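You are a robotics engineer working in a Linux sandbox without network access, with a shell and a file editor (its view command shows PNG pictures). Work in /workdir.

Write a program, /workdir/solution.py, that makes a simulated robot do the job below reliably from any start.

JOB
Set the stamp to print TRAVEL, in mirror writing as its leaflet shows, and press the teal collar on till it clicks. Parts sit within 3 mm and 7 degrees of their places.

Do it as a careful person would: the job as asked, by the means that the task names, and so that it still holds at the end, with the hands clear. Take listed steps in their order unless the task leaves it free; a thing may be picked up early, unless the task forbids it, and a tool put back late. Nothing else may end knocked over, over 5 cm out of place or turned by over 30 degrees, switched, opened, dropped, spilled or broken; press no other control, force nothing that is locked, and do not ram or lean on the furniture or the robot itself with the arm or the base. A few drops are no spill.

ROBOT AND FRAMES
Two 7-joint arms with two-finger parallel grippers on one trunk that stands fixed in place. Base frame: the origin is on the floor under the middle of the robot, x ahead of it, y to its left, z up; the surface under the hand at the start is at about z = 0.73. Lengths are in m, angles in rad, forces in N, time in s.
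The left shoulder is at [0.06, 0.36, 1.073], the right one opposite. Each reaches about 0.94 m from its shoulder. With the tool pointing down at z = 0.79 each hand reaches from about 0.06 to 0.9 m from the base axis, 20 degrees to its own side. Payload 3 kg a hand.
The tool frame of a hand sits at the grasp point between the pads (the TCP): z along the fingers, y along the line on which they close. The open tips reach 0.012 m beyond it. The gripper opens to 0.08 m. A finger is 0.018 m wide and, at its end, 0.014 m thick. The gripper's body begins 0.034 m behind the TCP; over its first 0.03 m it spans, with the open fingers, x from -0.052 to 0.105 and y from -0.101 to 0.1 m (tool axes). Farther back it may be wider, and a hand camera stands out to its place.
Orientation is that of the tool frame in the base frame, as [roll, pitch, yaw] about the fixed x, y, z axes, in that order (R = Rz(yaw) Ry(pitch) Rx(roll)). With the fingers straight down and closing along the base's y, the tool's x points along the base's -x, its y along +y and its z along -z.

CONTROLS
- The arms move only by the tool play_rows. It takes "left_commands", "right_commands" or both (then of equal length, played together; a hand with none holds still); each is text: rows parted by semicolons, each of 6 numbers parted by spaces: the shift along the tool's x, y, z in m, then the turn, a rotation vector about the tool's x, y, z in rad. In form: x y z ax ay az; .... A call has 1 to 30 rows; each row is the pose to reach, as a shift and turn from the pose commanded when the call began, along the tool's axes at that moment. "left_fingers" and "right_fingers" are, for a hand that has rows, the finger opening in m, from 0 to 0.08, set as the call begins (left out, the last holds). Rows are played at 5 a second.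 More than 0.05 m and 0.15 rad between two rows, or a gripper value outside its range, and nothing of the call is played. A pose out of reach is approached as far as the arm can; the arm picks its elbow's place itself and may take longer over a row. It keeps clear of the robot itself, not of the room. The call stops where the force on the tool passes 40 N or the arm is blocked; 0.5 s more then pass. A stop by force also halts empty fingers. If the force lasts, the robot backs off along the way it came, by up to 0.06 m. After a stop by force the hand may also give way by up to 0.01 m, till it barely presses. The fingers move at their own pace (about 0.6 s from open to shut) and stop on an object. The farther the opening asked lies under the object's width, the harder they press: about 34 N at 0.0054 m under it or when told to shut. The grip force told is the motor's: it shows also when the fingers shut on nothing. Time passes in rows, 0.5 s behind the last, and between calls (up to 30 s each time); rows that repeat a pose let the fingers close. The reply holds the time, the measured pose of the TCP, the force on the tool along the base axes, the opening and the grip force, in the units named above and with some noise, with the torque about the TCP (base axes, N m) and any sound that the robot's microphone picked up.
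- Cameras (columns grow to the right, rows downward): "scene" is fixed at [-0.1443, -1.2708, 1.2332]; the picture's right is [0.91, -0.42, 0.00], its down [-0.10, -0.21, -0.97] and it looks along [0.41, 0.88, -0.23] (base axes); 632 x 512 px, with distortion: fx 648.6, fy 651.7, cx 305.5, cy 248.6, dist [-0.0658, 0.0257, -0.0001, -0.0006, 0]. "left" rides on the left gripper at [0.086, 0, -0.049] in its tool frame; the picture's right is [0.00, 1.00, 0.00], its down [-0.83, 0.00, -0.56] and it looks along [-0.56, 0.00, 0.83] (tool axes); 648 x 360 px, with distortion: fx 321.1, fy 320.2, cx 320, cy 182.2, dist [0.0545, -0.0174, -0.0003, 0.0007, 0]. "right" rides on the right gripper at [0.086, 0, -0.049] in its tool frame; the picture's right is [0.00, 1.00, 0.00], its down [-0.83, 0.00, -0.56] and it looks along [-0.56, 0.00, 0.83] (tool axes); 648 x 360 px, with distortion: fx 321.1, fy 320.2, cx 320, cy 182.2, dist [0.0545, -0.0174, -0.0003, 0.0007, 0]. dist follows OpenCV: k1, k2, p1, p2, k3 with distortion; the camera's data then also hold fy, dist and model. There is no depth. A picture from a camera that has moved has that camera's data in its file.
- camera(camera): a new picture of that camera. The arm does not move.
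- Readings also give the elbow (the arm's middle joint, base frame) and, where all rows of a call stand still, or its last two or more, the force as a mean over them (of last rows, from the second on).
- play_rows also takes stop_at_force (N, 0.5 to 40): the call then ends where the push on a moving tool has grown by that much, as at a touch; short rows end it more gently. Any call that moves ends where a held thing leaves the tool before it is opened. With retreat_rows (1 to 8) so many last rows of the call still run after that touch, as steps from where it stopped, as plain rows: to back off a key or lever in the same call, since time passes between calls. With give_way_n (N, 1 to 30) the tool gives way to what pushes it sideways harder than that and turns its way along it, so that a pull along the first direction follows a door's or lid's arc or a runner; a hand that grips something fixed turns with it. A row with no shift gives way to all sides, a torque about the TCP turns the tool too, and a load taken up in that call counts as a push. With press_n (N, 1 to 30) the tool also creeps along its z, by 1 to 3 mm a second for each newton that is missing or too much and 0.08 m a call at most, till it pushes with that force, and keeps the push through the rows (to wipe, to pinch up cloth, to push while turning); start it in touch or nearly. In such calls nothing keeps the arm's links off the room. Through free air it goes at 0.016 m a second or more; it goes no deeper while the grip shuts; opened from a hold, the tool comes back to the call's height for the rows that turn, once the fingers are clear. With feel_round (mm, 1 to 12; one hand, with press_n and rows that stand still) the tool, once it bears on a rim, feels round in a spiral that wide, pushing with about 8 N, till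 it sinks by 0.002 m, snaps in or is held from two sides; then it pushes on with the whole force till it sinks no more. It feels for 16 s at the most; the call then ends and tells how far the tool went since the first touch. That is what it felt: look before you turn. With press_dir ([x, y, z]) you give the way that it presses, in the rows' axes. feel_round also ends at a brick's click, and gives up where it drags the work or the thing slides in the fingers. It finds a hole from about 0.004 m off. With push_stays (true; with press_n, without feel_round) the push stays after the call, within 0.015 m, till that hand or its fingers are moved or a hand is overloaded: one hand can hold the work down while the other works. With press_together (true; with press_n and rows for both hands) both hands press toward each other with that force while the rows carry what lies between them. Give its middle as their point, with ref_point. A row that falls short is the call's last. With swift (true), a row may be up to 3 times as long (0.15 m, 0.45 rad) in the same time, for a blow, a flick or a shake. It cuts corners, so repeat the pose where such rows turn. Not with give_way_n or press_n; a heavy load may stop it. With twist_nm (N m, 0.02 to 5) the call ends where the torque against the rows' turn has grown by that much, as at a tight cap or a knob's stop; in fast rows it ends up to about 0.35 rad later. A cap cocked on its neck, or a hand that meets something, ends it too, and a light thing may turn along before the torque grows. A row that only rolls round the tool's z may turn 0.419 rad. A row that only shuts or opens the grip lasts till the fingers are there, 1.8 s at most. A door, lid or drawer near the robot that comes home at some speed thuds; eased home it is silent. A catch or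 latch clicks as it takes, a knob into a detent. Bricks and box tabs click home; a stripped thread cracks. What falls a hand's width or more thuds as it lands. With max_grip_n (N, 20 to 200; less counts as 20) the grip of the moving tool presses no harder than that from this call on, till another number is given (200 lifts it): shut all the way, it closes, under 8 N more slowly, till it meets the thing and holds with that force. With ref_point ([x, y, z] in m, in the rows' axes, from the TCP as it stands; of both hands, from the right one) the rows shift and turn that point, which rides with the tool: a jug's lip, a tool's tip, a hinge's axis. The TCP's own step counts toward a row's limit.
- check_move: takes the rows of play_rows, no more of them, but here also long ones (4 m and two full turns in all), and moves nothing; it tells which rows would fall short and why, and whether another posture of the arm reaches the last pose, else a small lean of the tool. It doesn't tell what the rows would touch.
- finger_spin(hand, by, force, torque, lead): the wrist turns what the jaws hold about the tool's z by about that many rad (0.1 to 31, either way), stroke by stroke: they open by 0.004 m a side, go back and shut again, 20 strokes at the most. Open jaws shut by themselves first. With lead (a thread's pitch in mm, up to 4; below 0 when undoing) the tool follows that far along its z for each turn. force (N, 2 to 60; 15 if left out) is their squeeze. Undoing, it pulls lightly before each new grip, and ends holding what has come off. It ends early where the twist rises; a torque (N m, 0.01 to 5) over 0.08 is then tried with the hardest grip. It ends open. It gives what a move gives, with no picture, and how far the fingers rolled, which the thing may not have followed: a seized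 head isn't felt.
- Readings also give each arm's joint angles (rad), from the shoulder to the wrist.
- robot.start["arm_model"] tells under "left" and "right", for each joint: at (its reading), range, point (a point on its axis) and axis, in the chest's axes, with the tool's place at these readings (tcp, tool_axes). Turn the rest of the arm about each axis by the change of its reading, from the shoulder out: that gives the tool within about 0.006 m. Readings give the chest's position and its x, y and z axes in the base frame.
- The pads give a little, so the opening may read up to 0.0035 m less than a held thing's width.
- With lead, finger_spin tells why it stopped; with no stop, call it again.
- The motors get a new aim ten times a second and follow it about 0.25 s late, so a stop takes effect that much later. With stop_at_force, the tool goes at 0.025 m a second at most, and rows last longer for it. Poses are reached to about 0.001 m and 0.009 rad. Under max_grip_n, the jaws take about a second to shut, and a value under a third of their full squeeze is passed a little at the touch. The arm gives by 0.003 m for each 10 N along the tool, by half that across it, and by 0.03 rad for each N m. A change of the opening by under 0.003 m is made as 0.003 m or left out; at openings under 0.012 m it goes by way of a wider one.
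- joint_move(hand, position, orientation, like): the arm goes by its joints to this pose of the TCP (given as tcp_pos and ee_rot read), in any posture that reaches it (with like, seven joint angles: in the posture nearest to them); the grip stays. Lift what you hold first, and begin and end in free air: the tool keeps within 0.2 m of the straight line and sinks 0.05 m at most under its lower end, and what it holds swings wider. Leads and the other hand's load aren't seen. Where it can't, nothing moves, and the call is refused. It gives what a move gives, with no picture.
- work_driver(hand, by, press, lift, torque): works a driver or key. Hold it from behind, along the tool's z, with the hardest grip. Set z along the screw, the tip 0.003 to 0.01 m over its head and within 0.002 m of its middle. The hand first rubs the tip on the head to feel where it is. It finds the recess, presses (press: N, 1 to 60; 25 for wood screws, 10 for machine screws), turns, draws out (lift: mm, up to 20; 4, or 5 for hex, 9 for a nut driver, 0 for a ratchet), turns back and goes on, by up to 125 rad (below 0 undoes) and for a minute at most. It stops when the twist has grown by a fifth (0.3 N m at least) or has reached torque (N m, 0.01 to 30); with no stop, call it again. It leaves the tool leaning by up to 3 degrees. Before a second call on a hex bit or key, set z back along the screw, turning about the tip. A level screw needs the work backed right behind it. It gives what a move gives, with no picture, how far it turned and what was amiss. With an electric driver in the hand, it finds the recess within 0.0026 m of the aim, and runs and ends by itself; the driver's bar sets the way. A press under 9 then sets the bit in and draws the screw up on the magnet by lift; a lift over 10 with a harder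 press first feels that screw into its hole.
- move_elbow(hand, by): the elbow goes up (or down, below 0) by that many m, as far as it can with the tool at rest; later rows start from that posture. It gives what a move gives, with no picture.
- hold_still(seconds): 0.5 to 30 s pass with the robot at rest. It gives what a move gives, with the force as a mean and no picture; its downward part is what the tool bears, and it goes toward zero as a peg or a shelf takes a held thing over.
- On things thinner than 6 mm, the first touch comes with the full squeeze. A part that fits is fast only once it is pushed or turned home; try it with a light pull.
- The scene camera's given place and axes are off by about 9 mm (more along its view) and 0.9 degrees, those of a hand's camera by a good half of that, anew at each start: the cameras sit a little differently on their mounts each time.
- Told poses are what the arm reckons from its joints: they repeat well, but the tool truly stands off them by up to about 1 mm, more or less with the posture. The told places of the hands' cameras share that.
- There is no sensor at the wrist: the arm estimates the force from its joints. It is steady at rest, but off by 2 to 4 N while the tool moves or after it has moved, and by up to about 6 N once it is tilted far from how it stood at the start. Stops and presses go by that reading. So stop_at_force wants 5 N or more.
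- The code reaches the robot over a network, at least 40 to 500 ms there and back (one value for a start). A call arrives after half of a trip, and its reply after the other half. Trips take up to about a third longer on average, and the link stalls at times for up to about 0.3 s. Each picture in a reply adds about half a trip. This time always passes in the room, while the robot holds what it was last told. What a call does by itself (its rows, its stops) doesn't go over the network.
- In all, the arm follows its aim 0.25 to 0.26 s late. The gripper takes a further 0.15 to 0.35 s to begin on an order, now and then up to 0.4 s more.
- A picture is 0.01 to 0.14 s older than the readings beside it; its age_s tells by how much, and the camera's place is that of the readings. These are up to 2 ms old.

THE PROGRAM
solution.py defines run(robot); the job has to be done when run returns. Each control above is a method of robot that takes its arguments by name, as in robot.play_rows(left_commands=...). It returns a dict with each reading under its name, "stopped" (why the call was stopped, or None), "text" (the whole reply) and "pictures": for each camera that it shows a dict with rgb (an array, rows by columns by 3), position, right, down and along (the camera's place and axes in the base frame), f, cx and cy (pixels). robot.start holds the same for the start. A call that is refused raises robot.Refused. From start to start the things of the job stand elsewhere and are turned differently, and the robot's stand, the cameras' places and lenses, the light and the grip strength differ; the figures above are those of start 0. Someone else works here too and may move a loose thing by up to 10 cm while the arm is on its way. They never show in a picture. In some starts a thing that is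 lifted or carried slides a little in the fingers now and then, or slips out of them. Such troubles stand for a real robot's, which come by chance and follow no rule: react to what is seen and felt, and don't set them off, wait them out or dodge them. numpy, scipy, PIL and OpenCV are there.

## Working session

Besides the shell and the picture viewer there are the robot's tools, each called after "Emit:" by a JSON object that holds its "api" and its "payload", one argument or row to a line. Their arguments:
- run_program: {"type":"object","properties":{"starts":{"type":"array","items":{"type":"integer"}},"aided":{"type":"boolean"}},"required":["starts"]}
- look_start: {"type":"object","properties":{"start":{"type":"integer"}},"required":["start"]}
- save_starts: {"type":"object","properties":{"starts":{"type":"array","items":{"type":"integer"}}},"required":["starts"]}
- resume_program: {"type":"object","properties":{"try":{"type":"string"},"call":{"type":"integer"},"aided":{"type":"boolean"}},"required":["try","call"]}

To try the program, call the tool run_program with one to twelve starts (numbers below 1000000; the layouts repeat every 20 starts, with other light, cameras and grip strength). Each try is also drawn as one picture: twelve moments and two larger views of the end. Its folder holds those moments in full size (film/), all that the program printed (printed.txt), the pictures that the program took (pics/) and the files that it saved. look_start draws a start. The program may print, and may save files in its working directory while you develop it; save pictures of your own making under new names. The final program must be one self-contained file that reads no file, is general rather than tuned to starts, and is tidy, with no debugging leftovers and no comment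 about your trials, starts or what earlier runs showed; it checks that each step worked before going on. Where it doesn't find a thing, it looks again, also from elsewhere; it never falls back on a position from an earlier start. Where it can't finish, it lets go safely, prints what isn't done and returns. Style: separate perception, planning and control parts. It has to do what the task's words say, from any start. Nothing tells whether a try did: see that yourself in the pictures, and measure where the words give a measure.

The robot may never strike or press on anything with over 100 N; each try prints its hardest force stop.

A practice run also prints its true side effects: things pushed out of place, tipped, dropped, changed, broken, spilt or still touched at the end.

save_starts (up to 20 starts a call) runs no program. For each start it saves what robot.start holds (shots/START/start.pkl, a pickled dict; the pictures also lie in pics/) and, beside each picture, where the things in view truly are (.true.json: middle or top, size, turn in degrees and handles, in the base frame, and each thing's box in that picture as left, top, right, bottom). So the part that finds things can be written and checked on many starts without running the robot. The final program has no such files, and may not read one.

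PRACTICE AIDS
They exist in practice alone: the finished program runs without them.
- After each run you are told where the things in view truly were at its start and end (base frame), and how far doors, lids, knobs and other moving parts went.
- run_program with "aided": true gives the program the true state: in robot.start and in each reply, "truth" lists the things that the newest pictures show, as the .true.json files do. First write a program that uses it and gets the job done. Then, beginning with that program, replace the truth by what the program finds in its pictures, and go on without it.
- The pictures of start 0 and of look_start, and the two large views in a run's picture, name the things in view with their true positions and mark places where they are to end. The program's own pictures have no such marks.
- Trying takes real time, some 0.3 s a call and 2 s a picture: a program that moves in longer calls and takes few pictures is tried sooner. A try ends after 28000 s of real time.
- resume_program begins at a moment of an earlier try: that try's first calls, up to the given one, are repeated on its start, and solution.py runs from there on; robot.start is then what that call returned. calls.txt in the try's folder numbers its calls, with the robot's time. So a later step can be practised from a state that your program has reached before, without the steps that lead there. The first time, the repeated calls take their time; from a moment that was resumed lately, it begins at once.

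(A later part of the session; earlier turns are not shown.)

```bash
cd /workdir && wc -l src/*.py && cat build.py && cat src/a_geom.py src/b_shapes.py
```

```text
   82 src/a_geom.py
  211 src/b_shapes.py
  249 src/c_view.py
  356 src/d_find.py
  174 src/e_scene.py
  380 src/f_plan.py
  123 src/g_arm.py
   21 src/glyphs.py
  426 src/h_job.py
 2022 total
import sys,glob
def source(parts=None):
    out=''
    for f in sorted(glob.glob('/workdir/src/[a-z]_*.py')):
        if parts and f.split('/')[-1][0] not in parts: continue
        out+=open(f).read()
    return out.replace('#GLYPHS\n',open('/workdir/src/glyphs.py').read())
if __name__=='__main__':
    s=source()
    for f in sys.argv[1:]: s+='\n\n'+open(f).read()
    open('/workdir/solution.py','w').write(s)
    compile(s,'solution.py','exec')
import contextlib
import functools
import itertools
import math
import re

import cv2
import numpy as np
from scipy import ndimage
from scipy.optimize import least_squares, minimize
from scipy.spatial.transform import Rotation

MM = 0.001
DEG = math.pi / 180


# ======================================================================
# Geometry
# ======================================================================

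def pose(position=(0, 0, 0), rotation=None):
    """A 4 x 4 rigid transform."""
    result = np.eye(4)
    result[:3, 3] = position
    if rotation is not None:
        result[:3, :3] = rotation
    return result


def turn(vector):
    """The transform that turns by a rotation vector."""
    return pose(rotation=Rotation.from_rotvec(np.array(vector, float)).as_matrix())


def upright(x, y, z, yaw):
    return pose((x, y, z)) @ turn((0, 0, yaw))


def from_twist(twist):
    return pose(twist[:3]) @ turn(twist[3:])


def to_twist(transform):
    return np.r_[transform[:3, 3], Rotation.from_matrix(transform[:3, :3]).as_rotvec()]


def inverse(transform):
    back = transform[:3, :3].T
    return pose(-back @ transform[:3, 3], back)


def carry(transform, points):
    return np.asarray(points, float) @ transform[:3, :3].T + transform[:3, 3]


def yaw_of(transform):
    return math.atan2(transform[1, 0], transform[0, 0])


def wrap(angle, period=2 * math.pi):
    return (angle + period / 2) % period - period / 2


def unit(vectors):
    return vectors / np.maximum(np.linalg.norm(vectors, axis=-1, keepdims=True), 1e-12)


def apart(first, second):
    """The level distance between two poses."""
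    return float(np.linalg.norm(first[:2, 3] - second[:2, 3]))


def raised(transform, height):
    return pose((0, 0, height)) @ transform


def levelled(transform, height):
    return upright(*transform[:2, 3], height, yaw_of(transform))


def angle_between(first, second):
    return float(np.linalg.norm(to_twist(inverse(first) @ second)[3:]))


# ======================================================================
# What the parts look like (figures in mm)
# ======================================================================

NOTHING, METAL, WOOD, RED, TEAL, FINGER = range(6)

WORD = "TRAVEL"
TABLE_Z = 0.73

HOLDER_SIZE = (135.2, 47.3, 19.7)
SOLE_HEIGHT = 2.0
POCKET_SIZE = (102.3, 29.4, 8.0)
PIN_X, PIN_RADIUS, PIN_TOP = 60.0, 2.5, 27.0
COLLAR_SIZE = (135.9, 45.8, 8.3)
WINDOW_SIZE = (103.3, 24.0)
HOLE_RADIUS = 3.2
FOOT_DEPTH, FOOT_HEIGHT = 27.6, 7.0
BODY_DEPTH, BODY_HEIGHT = 21.6, 25.5
BLOCK_HEIGHT = 27.8
SIDE_BEVEL = 0.35
BLOCK_WIDTH = {"T": 16.5, "R": 16.0, "A": 17.7, "V": 17.4, "E": 14.9, "L": 14.7, "O": 17.6, "S": 15.6}

LEAFLET_SIZE, LEAFLET_LEAN = (420.0, 306.0), 30 * DEG

# The leaflet's teal drawings: corners to the right of and up from the middle of its lower edge.
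LEAFLET_DRAWINGS = (((-191, 91), (-107, 80), (-111, 56), (-195, 67)),
                    ((-86, 109), (42, 92), (35, 54), (-92, 71)),
                    ((58, 93), (193, 92), (193, 47), (57, 48)))

#GLYPHS

GLYPH_CELL, GLYPH_SPAN = 0.1, 16.0


def draw_glyph(outlines):
    """The letter as a square mask that reaches GLYPH_SPAN to each side."""
    size = int(round(2 * GLYPH_SPAN / GLYPH_CELL)) + 1
    mask = np.zeros((size, size), np.uint8)
    corners = [np.round((np.reshape(line, (-1, 2)) + GLYPH_SPAN) / GLYPH_CELL).astype(np.int32)
               for line in outlines]
    cv2.fillPoly(mask, corners, 1)
    return mask


def along_outline(corners, height, spacing):
    """Points and directions spread along a closed level outline."""
    corners = np.reshape(corners, (-1, 2))
    sides = np.roll(corners, -1, axis=0) - corners
    lengths = np.linalg.norm(sides, axis=1)
    starts = np.cumsum(lengths) - lengths
    places = np.arange(spacing / 2, lengths.sum(), spacing)
    side = np.searchsorted(starts, places) - 1
    directions = unit(sides)[side]
    points = corners[side] + directions * (places - starts[side])[:, None]
    return np.c_[points, np.full(len(points), height)], np.c_[directions, np.zeros(len(points))]


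def circle(x, radius):
    angles = np.linspace(0, 2 * math.pi, 24, endpoint=False)
    return np.c_[x + radius * np.cos(angles), radius * np.sin(angles)]


class Shape:
    """A solid made of boxes (x0, x1, y0, y1, z0, z1), with points along its edges."""

    def __init__(self, material, boxes, spacing=None, studs=(), lines=(), glyph=None):
        self.material = material
        boxes = np.array(boxes, float).reshape(-1, 3, 2)
        solids = np.concatenate([boxes, np.array(studs, float).reshape(-1, 3, 2)]) * MM
        self.low, self.high = solids[:, :, 0], solids[:, :, 1]
        self.middle = (self.low.min(0) + self.high.max(0)) / 2
        self.corners = np.array([corner for solid in solids for corner in itertools.product(*solid)])
        if glyph:
            face = np.reshape(glyph[0], (-1, 2))
            self.corners = np.r_[self.corners, np.c_[face, np.full(len(face), BLOCK_HEIGHT)] * MM]
        self.radius = np.linalg.norm(self.high.max(0) - self.middle) + 2 * MM
        self.glyph = None if glyph is None else draw_glyph(glyph)
        if spacing:
            edges = [self._box_edges(boxes, spacing), *lines]
            for outline, height in itertools.product(glyph or (), (BODY_HEIGHT, BLOCK_HEIGHT)):
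                edges.append(along_outline(outline, height, spacing))
            self.points = np.concatenate([points for points, _ in edges]) * MM
            self.directions = np.concatenate([directions for _, directions in edges])

    @staticmethod
    def _box_edges(boxes, spacing):
        """Points on those edges of the boxes that are also edges of their union."""
        found = {}
        for box, axis in itertools.product(boxes, range(3)):
            across = [other for other in range(3) if other != axis]
            count = max(1, int((box[axis, 1] - box[axis, 0]) / spacing))
            for place, corner in itertools.product(np.linspace(*box[axis], count + 2)[1:-1],
                                                   itertools.product(*box[across])):
                point = np.zeros(3)
                point[axis], point[across] = place, corner
                probes = np.tile(point, (4, 1))
                probes[:, across] += 0.05 * np.array([(1, 1), (1, -1), (-1, 1), (-1, -1)])
                inside = ((probes[:, None] > boxes[:, :, 0]) & (probes[:, None] < boxes[:, :, 1])).all(2).any(1)
                if inside.sum() % 2:
                    found[tuple(point.round(2))] = np.eye(3)[axis]
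        return np.array(list(found)), np.array(list(found.values()))

    def gaps(self, points):
        """How far points (in the shape's frame) are from it."""
        gaps = np.maximum(self.low - points[:, None], points[:, None] - self.high)
        return np.linalg.norm(np.maximum(gaps, 0), axis=2).min(1)

    def cast(self, origin, rays):
        """How far rays (in the shape's frame) go till they meet it, and what they meet."""
        rays = np.where(np.abs(rays) < 1e-9, 1e-9, rays)
        first = (self.low - origin) / rays[:, None]
        second = (self.high - origin) / rays[:, None]
        enter, leave = np.minimum(first, second).max(2), np.maximum(first, second).min(2)
        distance = np.where((enter < leave) & (enter > 0), enter, np.inf).min(1)
        material = np.full(len(rays), self.material)
        if self.glyph is not None:
            for height in np.linspace(BODY_HEIGHT, BLOCK_HEIGHT, 6) * MM:
                reach = (height - origin[2]) / rays[:, 2]
                cells = ((origin[:2] + rays[:, :2] * reach[:, None]) / MM + GLYPH_SPAN) / GLYPH_CELL
                cells = np.clip(np.round(cells), 0, len(self.glyph) - 1).astype(int)
                hit = (self.glyph[cells[:, 1], cells[:, 0]] > 0) & (reach > 0) & (reach < distance + 1e-6)
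                distance[hit], material[hit] = reach[hit], RED
        return distance, material


def frame_boxes(outer, inner, bottom, top):
    x, y, inner_x, inner_y = outer[0] / 2, outer[1] / 2, inner[0] / 2, inner[1] / 2
    return [(-x, x, inner_y, y, bottom, top), (-x, x, -y, -inner_y, bottom, top),
            (inner_x, x, -inner_y, inner_y, bottom, top), (-x, -inner_x, -inner_y, inner_y, bottom, top)]


def centred_box(length, depth, bottom, top, x=0.0):
    return (x - length / 2, x + length / 2, -depth / 2, depth / 2, bottom, top)


def block_shape(letter):
    width = BLOCK_WIDTH[letter]
    boxes = [centred_box(width, FOOT_DEPTH, 0, FOOT_HEIGHT), centred_box(width, BODY_DEPTH, FOOT_HEIGHT, BODY_HEIGHT)]
    return Shape(WOOD, boxes, spacing=1.0, glyph=GLYPHS[letter])


@functools.lru_cache(maxsize=64)
def fingers_shape(opening):
    """The fingers in the tool's frame, a little larger than they are."""
    gap = opening / MM / 2 - 0.5
    boxes = [(-9.5, 9.5, gap, gap + 18, -11, 12.5), (-12, 12, gap + 4, gap + 55, -40, -2)]
    return Shape(FINGER, boxes + [(x0, x1, -y1, -y0, z0, z1) for x0, x1, y0, y1, z0, z1 in boxes])


POCKET_FLOOR = HOLDER_SIZE[2] - POCKET_SIZE[2]
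HOLDER = Shape(METAL, frame_boxes(HOLDER_SIZE, POCKET_SIZE, SOLE_HEIGHT, HOLDER_SIZE[2])
               + [centred_box(*POCKET_SIZE[:2], SOLE_HEIGHT, POCKET_FLOOR)], spacing=2.0,
               studs=[centred_box(2 * PIN_RADIUS, 2 * PIN_RADIUS, HOLDER_SIZE[2], PIN_TOP, x)
                      for x in (-PIN_X, PIN_X)])
COLLAR = Shape(TEAL, frame_boxes(COLLAR_SIZE, WINDOW_SIZE, 0, COLLAR_SIZE[2]), spacing=1.5,
               lines=[along_outline(circle(x, HOLE_RADIUS), COLLAR_SIZE[2], 1.0) for x in (-PIN_X, PIN_X)])
BLOCKS = {letter: block_shape(letter) for letter in BLOCK_WIDTH}
SHAPES = {**BLOCKS, "holder": HOLDER, "collar": COLLAR}


def slot_places():
    """Where along the holder each block belongs: packed from the first letter's end, the last one midway in what is left."""
    places, face = {}, POCKET_SIZE[0] / 2
    for letter in WORD:
        width = BLOCK_WIDTH[letter] + SIDE_BEVEL
        places[letter] = face - width / 2
        face -= width
    places[WORD[-1]] -= (face + POCKET_SIZE[0] / 2) / 2
    return places


SLOT_X = slot_places()
SEATS = {letter: pose((x * MM, 0, POCKET_FLOOR * MM)) for letter, x in SLOT_X.items()}
SEATS["collar"] = pose((0, 0, HOLDER_SIZE[2] * MM))

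ON_TABLE = np.array([5 * MM, 5 * MM, 0.3 * MM, 0.002, 0.002, 0.2])
ANYHOW = np.array([3 * MM, 3 * MM, 3 * MM, 0.1, 0.1, 0.1])
IN_HAND = np.array([1.5 * MM, 0.2 * MM, 1.5 * MM, 0.005, 0.08, 0.005])
SEATED = np.array([1.5 * MM, 0.5 * MM, 0.5 * MM, 0.002, 0.002, 0.01])
NEARLY_KNOWN = np.array([0.5 * MM, 0.5 * MM, 0.3 * MM, 0.002, 0.002, 0.01])


class Body:
    """A shape at a pose in the base frame; `play` is how far off that may be, along and about its axes."""

    def __init__(self, name, shape, place, play=ON_TABLE):
        self.name, self.shape, self.pose, self.play = name, shape, place, play

    @property
    def middle(self):
        return carry(self.pose, self.shape.middle)

    @property
    def outline(self):
        return carry(self.pose, np.concatenate([self.shape.points[::3], self.shape.corners]))

    @property
    def lowest(self):
        """The height of its lowest corner over the table."""
        return float(carry(self.pose, self.shape.corners)[:, 2].min()) - TABLE_Z

    def moved(self, place, play=ON_TABLE):
        return Body(self.name, self.shape, place, play)

    def gaps(self, points):
        return self.shape.gaps(carry(inverse(self.pose), points))

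    def distance(self, points):
        return float(self.gaps(points).min())
```

```bash
cd /workdir && cat src/c_view.py src/d_find.py
```

```text
# ======================================================================
# Perception: pictures, and fitting shapes to their edges
# ======================================================================

class Eye:
    """A hand camera; `correction` leads from its told pose to its true one."""

    def __init__(self):
        self.correction = np.eye(4)


def camera_pose(picture):
    axes = np.column_stack([picture["right"], picture["down"], picture["along"]])
    return pose(picture["position"], Rotation.from_matrix(axes).as_matrix())


def sample(image, pixels):
    """Bilinear samples of an image at a grid of (column, row) places."""
    pixels = np.asarray(pixels, np.float32)
    return cv2.remap(image, pixels[..., 0], pixels[..., 1], cv2.INTER_LINEAR, borderMode=cv2.BORDER_REPLICATE)


def tint(colours, material):
    """How strongly colours lean toward that of a material, whatever their brightness."""
    red, green, blue = np.moveaxis(np.log(colours + 6.0), -1, 0)
    if material == RED:
        return red - green
    if material == WOOD:
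        return red - blue
    return green - red


class View:
    """One picture of a hand camera, with the tool's pose and opening as it was taken."""

    def __init__(self, picture, eye, tool, opening):
        self.eye, self.tool, self.told = eye, tool, camera_pose(picture)
        self.fingers = Body("fingers", fingers_shape(opening), tool)
        self.focal = np.array([picture["f"], picture.get("fy", picture["f"])], float)
        self.centre = np.array([picture["cx"], picture["cy"]], float)
        self.distortion = np.array(picture.get("dist", np.zeros(5)), float)
        self.colours = cv2.GaussianBlur(np.asarray(picture["rgb"], np.float32), (0, 0), 0.6)
        self.size = np.array(self.colours.shape[1::-1])
        red, green, blue = np.moveaxis(np.log(self.colours + 10), -1, 0)
        self.redness, self.woodiness, self.tealness = red - 2 * green + blue, red - blue, green - red

    @property
    def pose(self):
        return self.told @ self.eye.correction

    @property
    def origin(self):
        return self.pose[:3, 3]

    def project(self, points):
        """Pixels of base-frame points; those far out of view come out as (-1000, -1000)."""
        local = carry(inverse(self.pose), points)
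        depth = np.maximum(local[..., 2], 1e-6)
        x, y = local[..., 0] / depth, local[..., 1] / depth
        wide = x * x + y * y > 2.2
        x, y = np.where(wide, 0, x), np.where(wide, 0, y)
        k1, k2, p1, p2, k3 = self.distortion
        r2 = x * x + y * y
        radial = 1 + r2 * (k1 + r2 * (k2 + r2 * k3))
        bent = np.stack([x * radial + 2 * p1 * x * y + p2 * (r2 + 2 * x * x),
                         y * radial + p1 * (r2 + 2 * y * y) + 2 * p2 * x * y], axis=-1)
        return np.where(wide[..., None], -1000.0, bent * self.focal + self.centre)

    def rays(self, pixels):
        """Unit base-frame directions through pixels."""
        matrix = np.array([[self.focal[0], 0, self.centre[0]], [0, self.focal[1], self.centre[1]], [0, 0, 1]])
        flat = cv2.undistortPoints(np.array(pixels, float).reshape(-1, 1, 2), matrix, self.distortion)[:, 0]
        return unit(np.c_[flat, np.ones(len(flat))]) @ self.pose[:3, :3].T

    def on_level(self, pixels, height):
        """Where the rays through pixels meet a level plane."""
        rays = self.rays(pixels)
        return self.origin + rays * ((height - self.origin[2]) / np.minimum(rays[:, 2], -1e-3))[:, None]

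    def within(self, pixels, margin=2.0):
        return ((pixels >= margin) & (pixels <= self.size - 1 - margin)).all(-1)

    def cast(self, rays, bodies):
        """The distance and the material of what rays meet first among bodies and the fingers."""
        nearest, material = np.full(len(rays), np.inf), np.full(len(rays), NOTHING)
        origin = self.origin
        for body in [*bodies, self.fingers]:
            toward = body.middle - origin
            near = np.flatnonzero(toward @ toward - (rays @ toward) ** 2 < body.shape.radius ** 2)
            if len(near):
                distance, met = body.shape.cast(carry(inverse(body.pose), origin), rays[near] @ body.pose[:3, :3])
                closer = distance < nearest[near]
                nearest[near[closer]], material[near[closer]] = distance[closer], met[closer]
        return nearest, material

    def shows(self, points, bodies=(), margin=2.0):
        """Which points lie in the picture with none of the bodies and no finger before them."""
        shown = self.within(self.project(points), margin)
        toward = points[shown] - self.origin
        shown[shown] = self.cast(unit(toward), bodies)[0] > np.linalg.norm(toward, axis=-1)
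        return shown


class Matches:
    """The visible edge points of one body in one view, and where the picture has those edges."""

    STEP = 0.5

    def __init__(self, view, body, others, reach):
        """Edges are sought up to `reach` (m) from where the body's pose puts them."""
        self.view, self.body = view, body
        self.weights = np.zeros(0)
        points = carry(body.pose, body.shape.points)
        pixels = view.project(points)
        ahead = view.project(points + MM * body.shape.directions @ body.pose[:3, :3].T) - pixels
        distance = np.linalg.norm(points - view.origin, axis=1)
        scale = view.focal[0] * MM / distance
        index = np.flatnonzero(view.within(pixels, 4) & (np.linalg.norm(ahead, axis=1) > 0.25 * scale))
        if len(index) < 8:
            return
        tangents = unit(ahead[index])
        normals = np.c_[-tangents[:, 1], tangents[:, 0]]
        usable, contrast, sign = self._sides(pixels[index], normals, distance[index], [body, *others])
        if usable.sum() < 8:
            return
        index = index[usable]
        self.local, self.normals, self.contrast = body.shape.points[index], normals[usable], contrast[usable]
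        self.crosswise = np.abs(body.shape.directions[index, 1]) > 0.9
        self.tolerance = np.maximum(1.0, 0.5 * scale[index])
        span = float(np.clip(reach / MM * np.median(scale[index]), 1.5, 24))
        offsets, self.weights = self._search(pixels[index], tangents[usable], sign[usable], span)
        self.found = pixels[index] + self.normals * offsets[:, None]

    def _sides(self, pixels, normals, distance, bodies):
        """Which points show as an edge, the material that tells it, and on which side that lies."""
        steps = np.array([-1.5, -0.3, 0.3, 1.5])
        probes = pixels[:, None] + steps[None, :, None] * normals[:, None]
        met, material = (part.reshape(-1, 4) for part in self.view.cast(self.view.rays(probes), bodies))
        own = self.body.shape.material
        clear = met[:, 1:3].max(1) > distance - 0.6 * MM
        clear &= met[:, 1:3].min(1) > distance - 2.5 * MM
        clear &= (material != FINGER).all(1)
        contrast, sign = np.full(len(pixels), NOTHING), np.zeros(len(pixels))
        if own != METAL:
            covers = {WOOD: (material == WOOD) | (material == RED), RED: material == RED, TEAL: material == TEAL}
            for kind in (TEAL,) if own == TEAL else (WOOD, RED):
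                for side, pattern in ((1, (True, True, False, False)), (-1, (False, False, True, True))):
                    fits = (covers[kind] == pattern).all(1)
                    contrast[fits], sign[fits] = kind, side
        crease = np.isin(material, (NOTHING, own)).all(1) if own == METAL else (material == TEAL).all(1) & (own == TEAL)
        return clear & (crease | (contrast != NOTHING)), contrast, sign

    def _search(self, pixels, tangents, sign, span):
        """The offset of the likeliest edge across each point, and how plain it is (0 to 1)."""
        pad = 4
        count = int(math.ceil(span / self.STEP)) + 1
        offsets = np.arange(-count - pad, count + pad + 1) * self.STEP
        line = pixels[:, None] + offsets[None, :, None] * self.normals[:, None]
        width = (-2, -1, 0, 1, 2) if self.body.shape.material == METAL else (-0.7, 0, 0.7)
        colours = np.mean([sample(self.view.colours, line + shift * tangents[:, None]) for shift in width], axis=0)
        before, after = colours[:, :-2 * pad], colours[:, 2 * pad:]
        slope = np.linalg.norm(colours[:, pad + 1:1 - pad] - colours[:, pad - 1:-1 - pad], axis=2)
        plain = np.minimum(slope / (np.linalg.norm(before + after, axis=2) / 2 + 30) / 0.06, 1.5)
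        for kind in (WOOD, RED, TEAL):
            rows = self.contrast == kind
            change = (tint(before[rows], kind) - tint(after[rows], kind)) * sign[rows, None]
            plain[rows] *= np.clip((change - 0.08) / 0.25, 0, 1.3)
        offsets = offsets[pad:-pad]
        peak = np.zeros(slope.shape, bool)
        peak[:, 1:-1] = (slope[:, 1:-1] >= slope[:, :-2]) & (slope[:, 1:-1] > slope[:, 2:])
        merit = peak * plain * slope ** 0.3 * np.exp(-0.5 * (offsets / span) ** 2)
        rows, best = np.arange(len(pixels)), np.clip(merit.argmax(1), 1, len(offsets) - 2)
        left, mid, right = (slope[rows, best + shift] for shift in (-1, 0, 1))
        fine = np.clip(0.5 * (left - right) / np.minimum(left - 2 * mid + right, -1e-6), -0.5, 0.5)
        weights = np.clip((plain[rows, best] - 0.15) / 0.6, 0, 1) * peak[rows, best]
        return offsets[best] + fine * self.STEP, weights

    def misses(self):
        """How far (pixels) the model's edges lie from those found."""
        return np.sum((self.view.project(carry(self.body.pose, self.local)) - self.found) * self.normals, axis=1)

    def slopes(self):
        """How the misses change with a twist of the body and with one of the camera."""
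        points = carry(self.body.pose, self.local)
        pixels = self.view.project(points)
        gradient = np.stack([np.sum((self.view.project(points + step) - pixels) * self.normals, axis=1)
                             for step in 1e-5 * np.eye(3)], axis=1) / 1e-5
        on_body, on_camera = gradient @ self.body.pose[:3, :3], gradient @ self.view.pose[:3, :3]
        seen = carry(inverse(self.view.pose), points)
        return np.c_[on_body, np.cross(self.local, on_body)], -np.c_[on_camera, np.cross(seen, on_camera)]

    def agreement(self):
        agrees = (self.weights > 0.3) & (np.abs(self.misses()) < self.tolerance)
        kinds = (agrees, agrees[self.crosswise], agrees[self.contrast == RED])
        return Agreement([(kind.sum(), len(kind)) for kind in kinds])


class Agreement:
    """How many edge points are in sight, and the share of them that the pictures bear out.

    `ends` is that share for the edges that run along a body's y and so fix its place along x,
    `letter` that for the outline of a block's letter.
    """

    def __init__(self, tally=((0, 0),) * 3):
        self.tally = np.array(tally)
        self.count = int(self.tally[0, 1])
        self.share, self.ends, self.letter = self.tally[:, 0] / np.maximum(self.tally[:, 1], 20)
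        self.merit = self.share * self.ends

    def __add__(self, other):
        return Agreement(self.tally + other.tally)


MOUNT_PLAY = np.array([5 * MM] * 3 + [0.5 * DEG] * 3)
ALIGNED_PLAY = np.array([1 * MM] * 3 + [0.0003] * 3)


def fit(bodies, views, others=(), reaches=(3, 1.5, 0.8, 0.6), eye=None):
    """Move bodies (and, if given, the eye's correction) till their edges lie on those in the views.

    Returns an Agreement for each body.
    """
    firsts, mount = [body.pose for body in bodies], eye and eye.correction
    count = 6 * len(bodies) + 6
    groups = []
    for reach in reaches:
        groups = [(number, Matches(view, body, [other for other in (*bodies, *others) if other is not body], reach * MM))
                  for view in views for number, body in enumerate(bodies)]
        groups = [(number, matches) for number, matches in groups if len(matches.weights)]
        for tolerance in (max(0.6, 1.5 * reach), max(0.6, reach), 0.6):
            stiffness = np.concatenate([body.play for body in bodies] + [ALIGNED_PLAY if eye else np.full(6, 1e-9)]) ** -2
            drift = [to_twist(inverse(first) @ body.pose) for first, body in zip(firsts, bodies)]
            drift = np.concatenate(drift + [to_twist(inverse(mount) @ eye.correction) if eye else np.zeros(6)])
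            normal, pull = np.diag(stiffness), -stiffness * drift
            for number, matches in groups:
                misses, slopes = matches.misses(), np.hstack(matches.slopes())
                weights = matches.weights / (1 + (misses / tolerance) ** 2) * 0.5
                slots = np.r_[6 * number:6 * number + 6, count - 6:count]
                normal[np.ix_(slots, slots)] += slopes.T @ (slopes * weights[:, None])
                pull[slots] -= slopes.T @ (weights * misses)
            step = np.linalg.solve(normal, pull)
            for number, body in enumerate(bodies):
                body.pose = body.pose @ from_twist(step[6 * number:6 * number + 6])
            if eye:
                eye.correction = eye.correction @ from_twist(step[-6:])
    return [sum((matches.agreement() for _, matches in groups if matches.body is body), Agreement()) for body in bodies]


# ======================================================================
# Perception: finding the things
# ======================================================================

def level_grid(centre, half, cell, height):
    """A square grid of points on a level plane: rows along y, columns along x."""
    steps = np.arange(-half, half + 1) * cell
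    x, y = np.meshgrid(centre[0] + steps, centre[1] + steps)
    return np.stack([x, y, np.full_like(x, height)], axis=-1)


def patches(mask, least):
    """The pixels (column, row) of each connected patch of a mask."""
    count, labels, stats, _ = cv2.connectedComponentsWithStats(mask.astype(np.uint8))
    return [np.argwhere(labels == label)[:, ::-1].astype(float)
            for label in range(1, count) if stats[label, cv2.CC_STAT_AREA] >= least]


def within_work_area(points):
    return (points[..., 0] > 0.15) & (points[..., 0] < 0.95) & (np.abs(points[..., 1]) < 0.62)


class Leaflet:
    """The leaning card. Its frame lies in the middle of its lower edge, with x pointing behind it."""

    def __init__(self, x, y, yaw):
        self.pose = upright(x, y, TABLE_Z, yaw)

    @staticmethod
    def printed(places):
        """Places on the card's face (mm) in its frame."""
        right, up = np.asarray(places, float).T * MM
        return np.c_[up * math.sin(LEAFLET_LEAN), -right, up * math.cos(LEAFLET_LEAN)]

    def clearance(self, points):
        """How far points keep from the card and its stand; below zero they are inside."""
        x, y, z = np.moveaxis(carry(inverse(self.pose), points), -1, 0)
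        before = z * math.sin(LEAFLET_LEAN) - x * math.cos(LEAFLET_LEAN)
        beside = np.abs(y) - LEAFLET_SIZE[0] * MM / 2
        above = z - LEAFLET_SIZE[1] * MM * math.cos(LEAFLET_LEAN)
        gaps = np.stack([before, beside, above])
        return np.linalg.norm(np.maximum(gaps, 0), axis=0) + np.minimum(gaps.max(0), 0)
< truncated lines 294-315 >
...project(points)
            shown = view.within(pixels)
            total += np.sum(((sample(mask, pixels[None])[0] - 0.5) * signs)[shown])
        return -total

    guesses = []
    for view, mask in zip(views, masks):
        for pixels, middle in itertools.product(patches(mask > 0.5, 250), Leaflet.printed(middles)):
            point = view.on_level((pixels.min(0) + pixels.max(0)) / 2, TABLE_Z + middle[2])[0]
            for yaw in np.arange(-36, 37, 12) * DEG:
                guesses.append((*(point - carry(turn((0, 0, yaw)), middle))[:2], yaw))
    results = [minimize(misfit, guess, method="Nelder-Mead",
                        options={"initial_simplex": np.vstack([guess, guess + np.diag([0.01, 0.01, 0.08])]),
                                 "xatol": 5e-4, "fatol": 0.5})
               for guess in np.array(sorted(guesses, key=misfit)[:6])]
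    best = min(results, key=lambda result: result.fun, default=None)
    return Leaflet(*best.x) if best is not None and best.fun < -40 else None


LETTER_CELL, LETTER_HALF = 0.6, 22
LETTER_YAWS = np.arange(72) * 5 * DEG
LETTER_LEVEL = (BODY_HEIGHT + BLOCK_HEIGHT) / 2 * MM


def letter_templates():
    """Each letter at each yaw, drawn about its centroid; and those centroids in the blocks' frames."""
    grid = level_grid((0, 0), LETTER_HALF, LETTER_CELL, 0)
    templates, centroids = [], {}
    for letter, shape in BLOCKS.items():
        centroid = np.r_[np.argwhere(shape.glyph).mean(0)[::-1] * GLYPH_CELL - GLYPH_SPAN, 0]
        centroids[letter] = centroid * MM
        smooth = cv2.GaussianBlur(shape.glyph.astype(np.float32), (0, 0), 2.5)
        for yaw in LETTER_YAWS:
            cells = (carry(upright(*centroid, -yaw), grid)[..., :2] + GLYPH_SPAN) / GLYPH_CELL
            templates.append(sample(smooth, cells))
    return np.concatenate(templates), centroids


TEMPLATES, CENTROIDS = letter_templates()


class Spot:
    """A patch of red in a view that may be the letter of a block standing on `floor`."""

    def __init__(self, view, pixels, floor):
        self.view, self.floor = view, floor
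        self.pixel = view.project(view.on_level(pixels, floor + LETTER_LEVEL).mean(0))

    @property
    def point(self):
        return self.view.on_level(self.pixel, self.floor + LETTER_LEVEL)[0]

    @property
    def footprint(self):
        """What a step to the right and one down by a pixel cover on the letter (mm)."""
        points = self.view.on_level(self.pixel + np.array([(0, 0), (1, 0), (0, 1)]), self.floor + LETTER_LEVEL)
        return (points[1:, :2] - points[0, :2]) / MM

    @property
    def sharpness(self):
        """Pixels to a square millimetre of the letter."""
        return 1 / abs(np.linalg.det(self.footprint))

    @property
    def ring(self):
        return self.point + np.c_[circle(0, 10.5 * MM), np.zeros(24)]

    def in_sight(self, view, leaflet, screens):
        return view.shows(self.ring, screens).all() and not (leaflet and leaflet.hides(view.origin, self.point))

    def scores(self):
        """How well each letter (rows) fits at each yaw (columns), from -1 to 1."""
        grid = level_grid(self.point, LETTER_HALF + 8, LETTER_CELL * MM, self.floor + LETTER_LEVEL)
        colours = sample(self.view.colours, self.view.project(grid))
        red = (colours @ np.float32([1, -2, 1])) / (colours.sum(2) + 30) ** 0.3
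        red = np.maximum(red / np.percentile(red, 99), -0.1).astype(np.float32)
        cells = level_grid((0, 0), LETTER_HALF + 8, 1, 0)[..., :2]
        ink = np.maximum(red - 0.25, 1e-9) * (np.linalg.norm(cells, axis=-1) < LETTER_HALF)
        centre = np.average(cells.reshape(-1, 2), axis=0, weights=ink.ravel()) + LETTER_HALF + 8
        seen = np.array([sample(red, level_grid(centre + shift, LETTER_HALF, 1, 0)[..., :2]).ravel()
                         for shift in itertools.product((-0.8, 0, 0.8), repeat=2)])
        steps = level_grid((0, 0), 6, LETTER_CELL, 0)[..., :2] @ np.linalg.inv(self.footprint)
        blur = np.exp(-0.5 * np.sum(steps ** 2, axis=-1) / 1.1 ** 2)
        drawn = cv2.filter2D(TEMPLATES, -1, blur).reshape(-1, seen.shape[1])
        scores = unit(drawn - drawn.mean(1, keepdims=True)) @ unit(seen - seen.mean(1, keepdims=True)).T
        return scores.max(1).reshape(len(BLOCKS), len(LETTER_YAWS))


def find_spots(view, leaflet, screens=(), floor=TABLE_Z):
    """The letters that a view shows whole, other than those of the bodies in `screens`."""
    spots = []
    for pixels in patches(view.redness > 0.22, 12):
        columns, rows = pixels.astype(int).T
        points = view.on_level(pixels, floor + LETTER_LEVEL)
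        width = np.ptp(points[:, :2], axis=0) / MM
        if view.redness[rows, columns].max() < 0.33 or not 9 < width.max() < 28:
            continue
        spot = Spot(view, pixels, floor)
        if (within_work_area(spot.point) and 40 < len(pixels) / spot.sharpness < 320
                and spot.in_sight(view, leaflet, screens)
                and np.percentile(sample(view.woodiness, view.project(spot.ring)[None]), 80) > 0.3
                and spot.scores.max() > 0.88):
            spots.append(spot)
    return spots


def group_spots(spots, reach):
    """Spots gathered by the block that they show, the sharpest first."""
    groups = []
    for spot in sorted(spots, key=lambda spot: -spot.sharpness):
        near = [group for group in groups if np.linalg.norm(group[0].point - spot.point) < reach]
        if near:
            near[0].append(spot)
        else:
            groups.append([spot])
    return groups


def align_eyes(spots):
    """Correct the eyes so that the spots of each block fall together."""
    groups = [group for group in group_spots(spots, 0.028) if len(group) > 1]
    eyes = list(dict.fromkeys(spot.view.eye for spot in spots))

    def misses(values):
        for eye, twist in zip(eyes, values.reshape(-1, 6)):
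            eye.correction = from_twist(twist * MOUNT_PLAY)
        found = [values * 0.5]
        for group in groups:
            points = np.array([spot.point for spot in group])
            middle = np.average(points, axis=0, weights=[spot.sharpness for spot in group])
            found += [spot.view.project(middle) - spot.pixel for spot in group]
        return np.concatenate(found)

    if groups:
        misses(least_squares(misses, np.zeros(6 * len(eyes)), loss="soft_l1", f_scale=0.7, diff_step=1e-4).x)


class Sighting:
    """One block standing on the table, as the spots of several views show it."""

    def __init__(self, spots):
        """The spots come sharpest first. It is `trusted` where views from two places agree on it."""
        self.spots = spots[:3]
        self.scores = np.average([spot.scores for spot in self.spots], axis=0,
                                 weights=[spot.sharpness ** 2 for spot in self.spots])
        self.letter = list(BLOCKS)[self.scores.max(1).argmax()]
        self.certain = spots[0].sharpness > 2 and self.lead(self.letter) > 0.01
        self.trusted = self.scores.max() > 0.93 and any(
            np.linalg.norm(spot.point - spots[0].point) < 5 * MM
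            and np.linalg.norm(spot.view.origin - spots[0].view.origin) > 0.05 for spot in spots)

    def lead(self, letter):
        """By how much that letter fits better than any other."""
        best, index = self.scores.max(1), list(BLOCKS).index(letter)
        return best[index] - np.delete(best, index).max()

    def block(self, letter):
        """The block, supposing that it bears that letter."""
        spot, yaw = self.spots[0], LETTER_YAWS[self.scores[list(BLOCKS).index(letter)].argmax()]
        return Body(letter, BLOCKS[letter], upright(*spot.point[:2], spot.floor, yaw) @ pose(-CENTROIDS[letter]))


FRAME_CELL = 1.5 * MM


def frame_candidates(view, kind, leaflet):
    """Likely poses of the holder or the collar in a view, as (score, pose), by the edges of its top."""
    outer, inner = (HOLDER_SIZE, POCKET_SIZE) if kind is HOLDER else (COLLAR_SIZE, WINDOW_SIZE)
    height = TABLE_Z + outer[2] * MM
    half = int(min(0.3, 1.3 * (view.origin[2] - height) + 0.03) / FRAME_CELL)
    grid = level_grid(view.on_level(view.centre, height)[0], half, FRAME_CELL, height)
    pixels = view.project(grid)
    usable = view.shows(grid) & within_work_area(grid)
    if leaflet:
        usable &= ~leaflet.hides(view.origin, grid)
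    teal = (sample(view.tealness, pixels) > 0.25).astype(np.float32)
    near_teal = cv2.dilate(teal, np.ones((5, 5), np.uint8)) > 0
    usable &= near_teal if kind is COLLAR else ~near_teal
    if usable.sum() < 300:
        return []
    shade = cv2.GaussianBlur(sample(np.log(view.colours[..., 0] + 15), pixels), (0, 0), 0.6)
    slope_y, slope_x = (part * usable for part in np.gradient(shade))
    sizes = np.array([outer[:2], inner[:2]]) * MM / FRAME_CELL / 2
    best, best_yaw = np.zeros(shade.shape, np.float32), np.zeros(shade.shape)
    for yaw in np.arange(0, 180, 3) * DEG:
        axes = turn((0, 0, yaw))[:2, :2].T
        slopes = [np.abs(slope_x * x + slope_y * y).astype(np.float32) for x, y in axes]
        score = 1.0
        for across, along in ((0, 1), (1, 0)):
            edges = cv2.dilate(np.clip((slopes[across] - 2 * slopes[along]) / 0.03, 0, 1), np.ones((2, 2), np.uint8))
            stencil = np.zeros((103, 103), np.float32)
            for size, side in itertools.product(sizes, (-1, 1)):
                ends = [51.5 + side * size[across] * axes[across] + end * size[along] * axes[along] for end in (-1, 1)]
                cv2.line(stencil, *(tuple(np.round(end).astype(int).tolist()) for end in ends), 1.0)
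            score = score * np.maximum(cv2.filter2D(edges, -1, stencil / stencil.sum(), borderType=cv2.BORDER_CONSTANT), 0)
        best_yaw[score > best] = yaw
        best = np.maximum(best, score)
    peaks = np.argwhere((best == cv2.dilate(best, np.ones((7, 7), np.uint8))) & (best > 0.06))
    found = [(float(best[row, column]), upright(*grid[row, column, :2], TABLE_Z, best_yaw[row, column]))
             for row, column in peaks]
    return sorted(found, key=lambda candidate: -candidate[0])[:3]


def colour_masks(view, material):
    """How plainly (0 to 1) each pixel has the colour of a wooden or a teal part, and how plainly it is red."""
    if material == TEAL:
        return np.clip((view.tealness - 0.15) / 0.2, 0, 1), np.zeros_like(view.redness)
    red = np.clip((view.redness - 0.12) / 0.2, 0, 1)
    return np.maximum(np.clip((view.woodiness - np.median(view.woodiness) - 0.2) / 0.2, 0, 1), red), red


def has_colour(met, material):
    return (met == material) | (met == RED) & (material == WOOD)


def find_lumps(shape, centre, reach, views, known, leaflet):
    """The middles of lumps near a place that have the shape's colour and are no known body, the nearest first."""
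    cell = 5 * MM
    grid = np.stack([level_grid(centre, int(reach / cell), cell, TABLE_Z + height * MM) for height in range(4, 53, 8)])
    votes = np.zeros(grid.shape[:-1])
    for view in views:
        shown = view.within(view.project(grid)) & within_work_area(grid)
        points = grid[shown]
        distance, met = view.cast(unit(points - view.origin), known)
        clear = distance > np.linalg.norm(points - view.origin, axis=1)
        mask = colour_masks(view, shape.material)[0]
        columns, rows = np.round(view.project(points)).astype(int).T
        votes[shown] += clear * np.where(mask[rows, columns] > 0.3, ~has_colour(met, shape.material), -1.5)
    solid = (votes >= 1.5) & (leaflet.clearance(grid) > 8 * MM)
    labels, count = ndimage.label(ndimage.binary_dilation(solid, iterations=1 if shape.material == WOOD else 4))
    lumps = [grid[solid & (labels == label)] for label in range(1, count + 1)]
    lumps = [lump for lump in lumps if len(lump) > 12 and np.ptp(lump, axis=0).max() < 3 * shape.radius]
    return sorted((lump.mean(0) for lump in lumps), key=lambda middle: np.linalg.norm(middle[:2] - centre[:2]))


class Silhouette:
    """The colours that one view shows round a place, and how far the known bodies fail to explain them."""

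    def __init__(self, view, shape, middle, known):
        self.origin, self.shape = view.origin, shape
        cell = view.focal[0] * (shape.radius + 6 * MM) / np.linalg.norm(middle - self.origin) / 18
        pixels = level_grid(view.project(middle), 18, cell, 0)[..., :2].reshape(-1, 2)
        pixels = pixels[view.within(pixels)]
        self.rays = view.rays(pixels)
        self.screens, met = view.cast(self.rays, known)
        self.coloured, self.red = (sample(mask, pixels[None])[0] for mask in colour_masks(view, shape.material))
        self.unexplained = self._mismatch(met) * (met != FINGER)

    def _mismatch(self, met):
        return np.abs(has_colour(met, self.shape.material) - self.coloured) + np.abs((met == RED) - self.red)

    def gain(self, place):
        """By how many rays the shape at that pose explains the colours better, and how many rays meet it."""
        distance, met = self.shape.cast(carry(inverse(place), self.origin), self.rays @ place[:3, :3])
        first = distance < self.screens
        return np.array([(self.unexplained - self._mismatch(met))[first].sum(), first.sum()])


def find_stray(name, middle, views, known):
    """The part lying anyhow round a place, or None if it doesn't explain the colours there."""
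    shape = SHAPES[name]
    views = [view for view in views if view.within(view.project(middle))]
    silhouettes = [Silhouette(view, shape, middle, known) for view in views]
    rests = [pose(rotation=Rotation.align_vectors([(0, 0, 1)], [up])[0].as_matrix())
             for up in itertools.product((-1, 0, 1), repeat=3) if 0 < np.abs(up).sum() < 3]
    options = {"initial_simplex": np.vstack([np.zeros(6), np.diag([4 * MM] * 3 + [0.2] * 3)]), "maxfev": 160}

    def misfit(place):
        sunk = max(0.0, -Body(name, shape, place).lowest - MM) / MM
        return 10 * sunk ** 2 - sum(silhouette.gain(place)[0] for silhouette in silhouettes)

    def refined(start):
        def moved(twist):
            return start @ pose(shape.middle) @ from_twist(twist) @ pose(-shape.middle)

        twist = minimize(lambda twist: misfit(moved(twist)), np.zeros(6), method="Nelder-Mead", options=options).x
        body = Body(name, shape, moved(twist), ANYHOW)
        fit([body], views, known)
        return body.pose

    found = []
    for count in (6, 6):
        starts = [min((upright(*middle, yaw * DEG) @ rest @ pose(-shape.middle) for yaw in range(0, 360, 15)), key=misfit)
                  for rest in rests]
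        found += [refined(start) for start in sorted(starts, key=misfit)[:count] + found[:1]]
        found.sort(key=misfit)
        middle = carry(found[0], shape.middle)
    best = min(found[0], refined(found[0]), key=misfit)
    gain, rays = sum((silhouette.gain(best) for silhouette in silhouettes), np.zeros(2))
    return Body(name, shape, best, ANYHOW) if gain > 0.45 * max(rays, 150) else None
```

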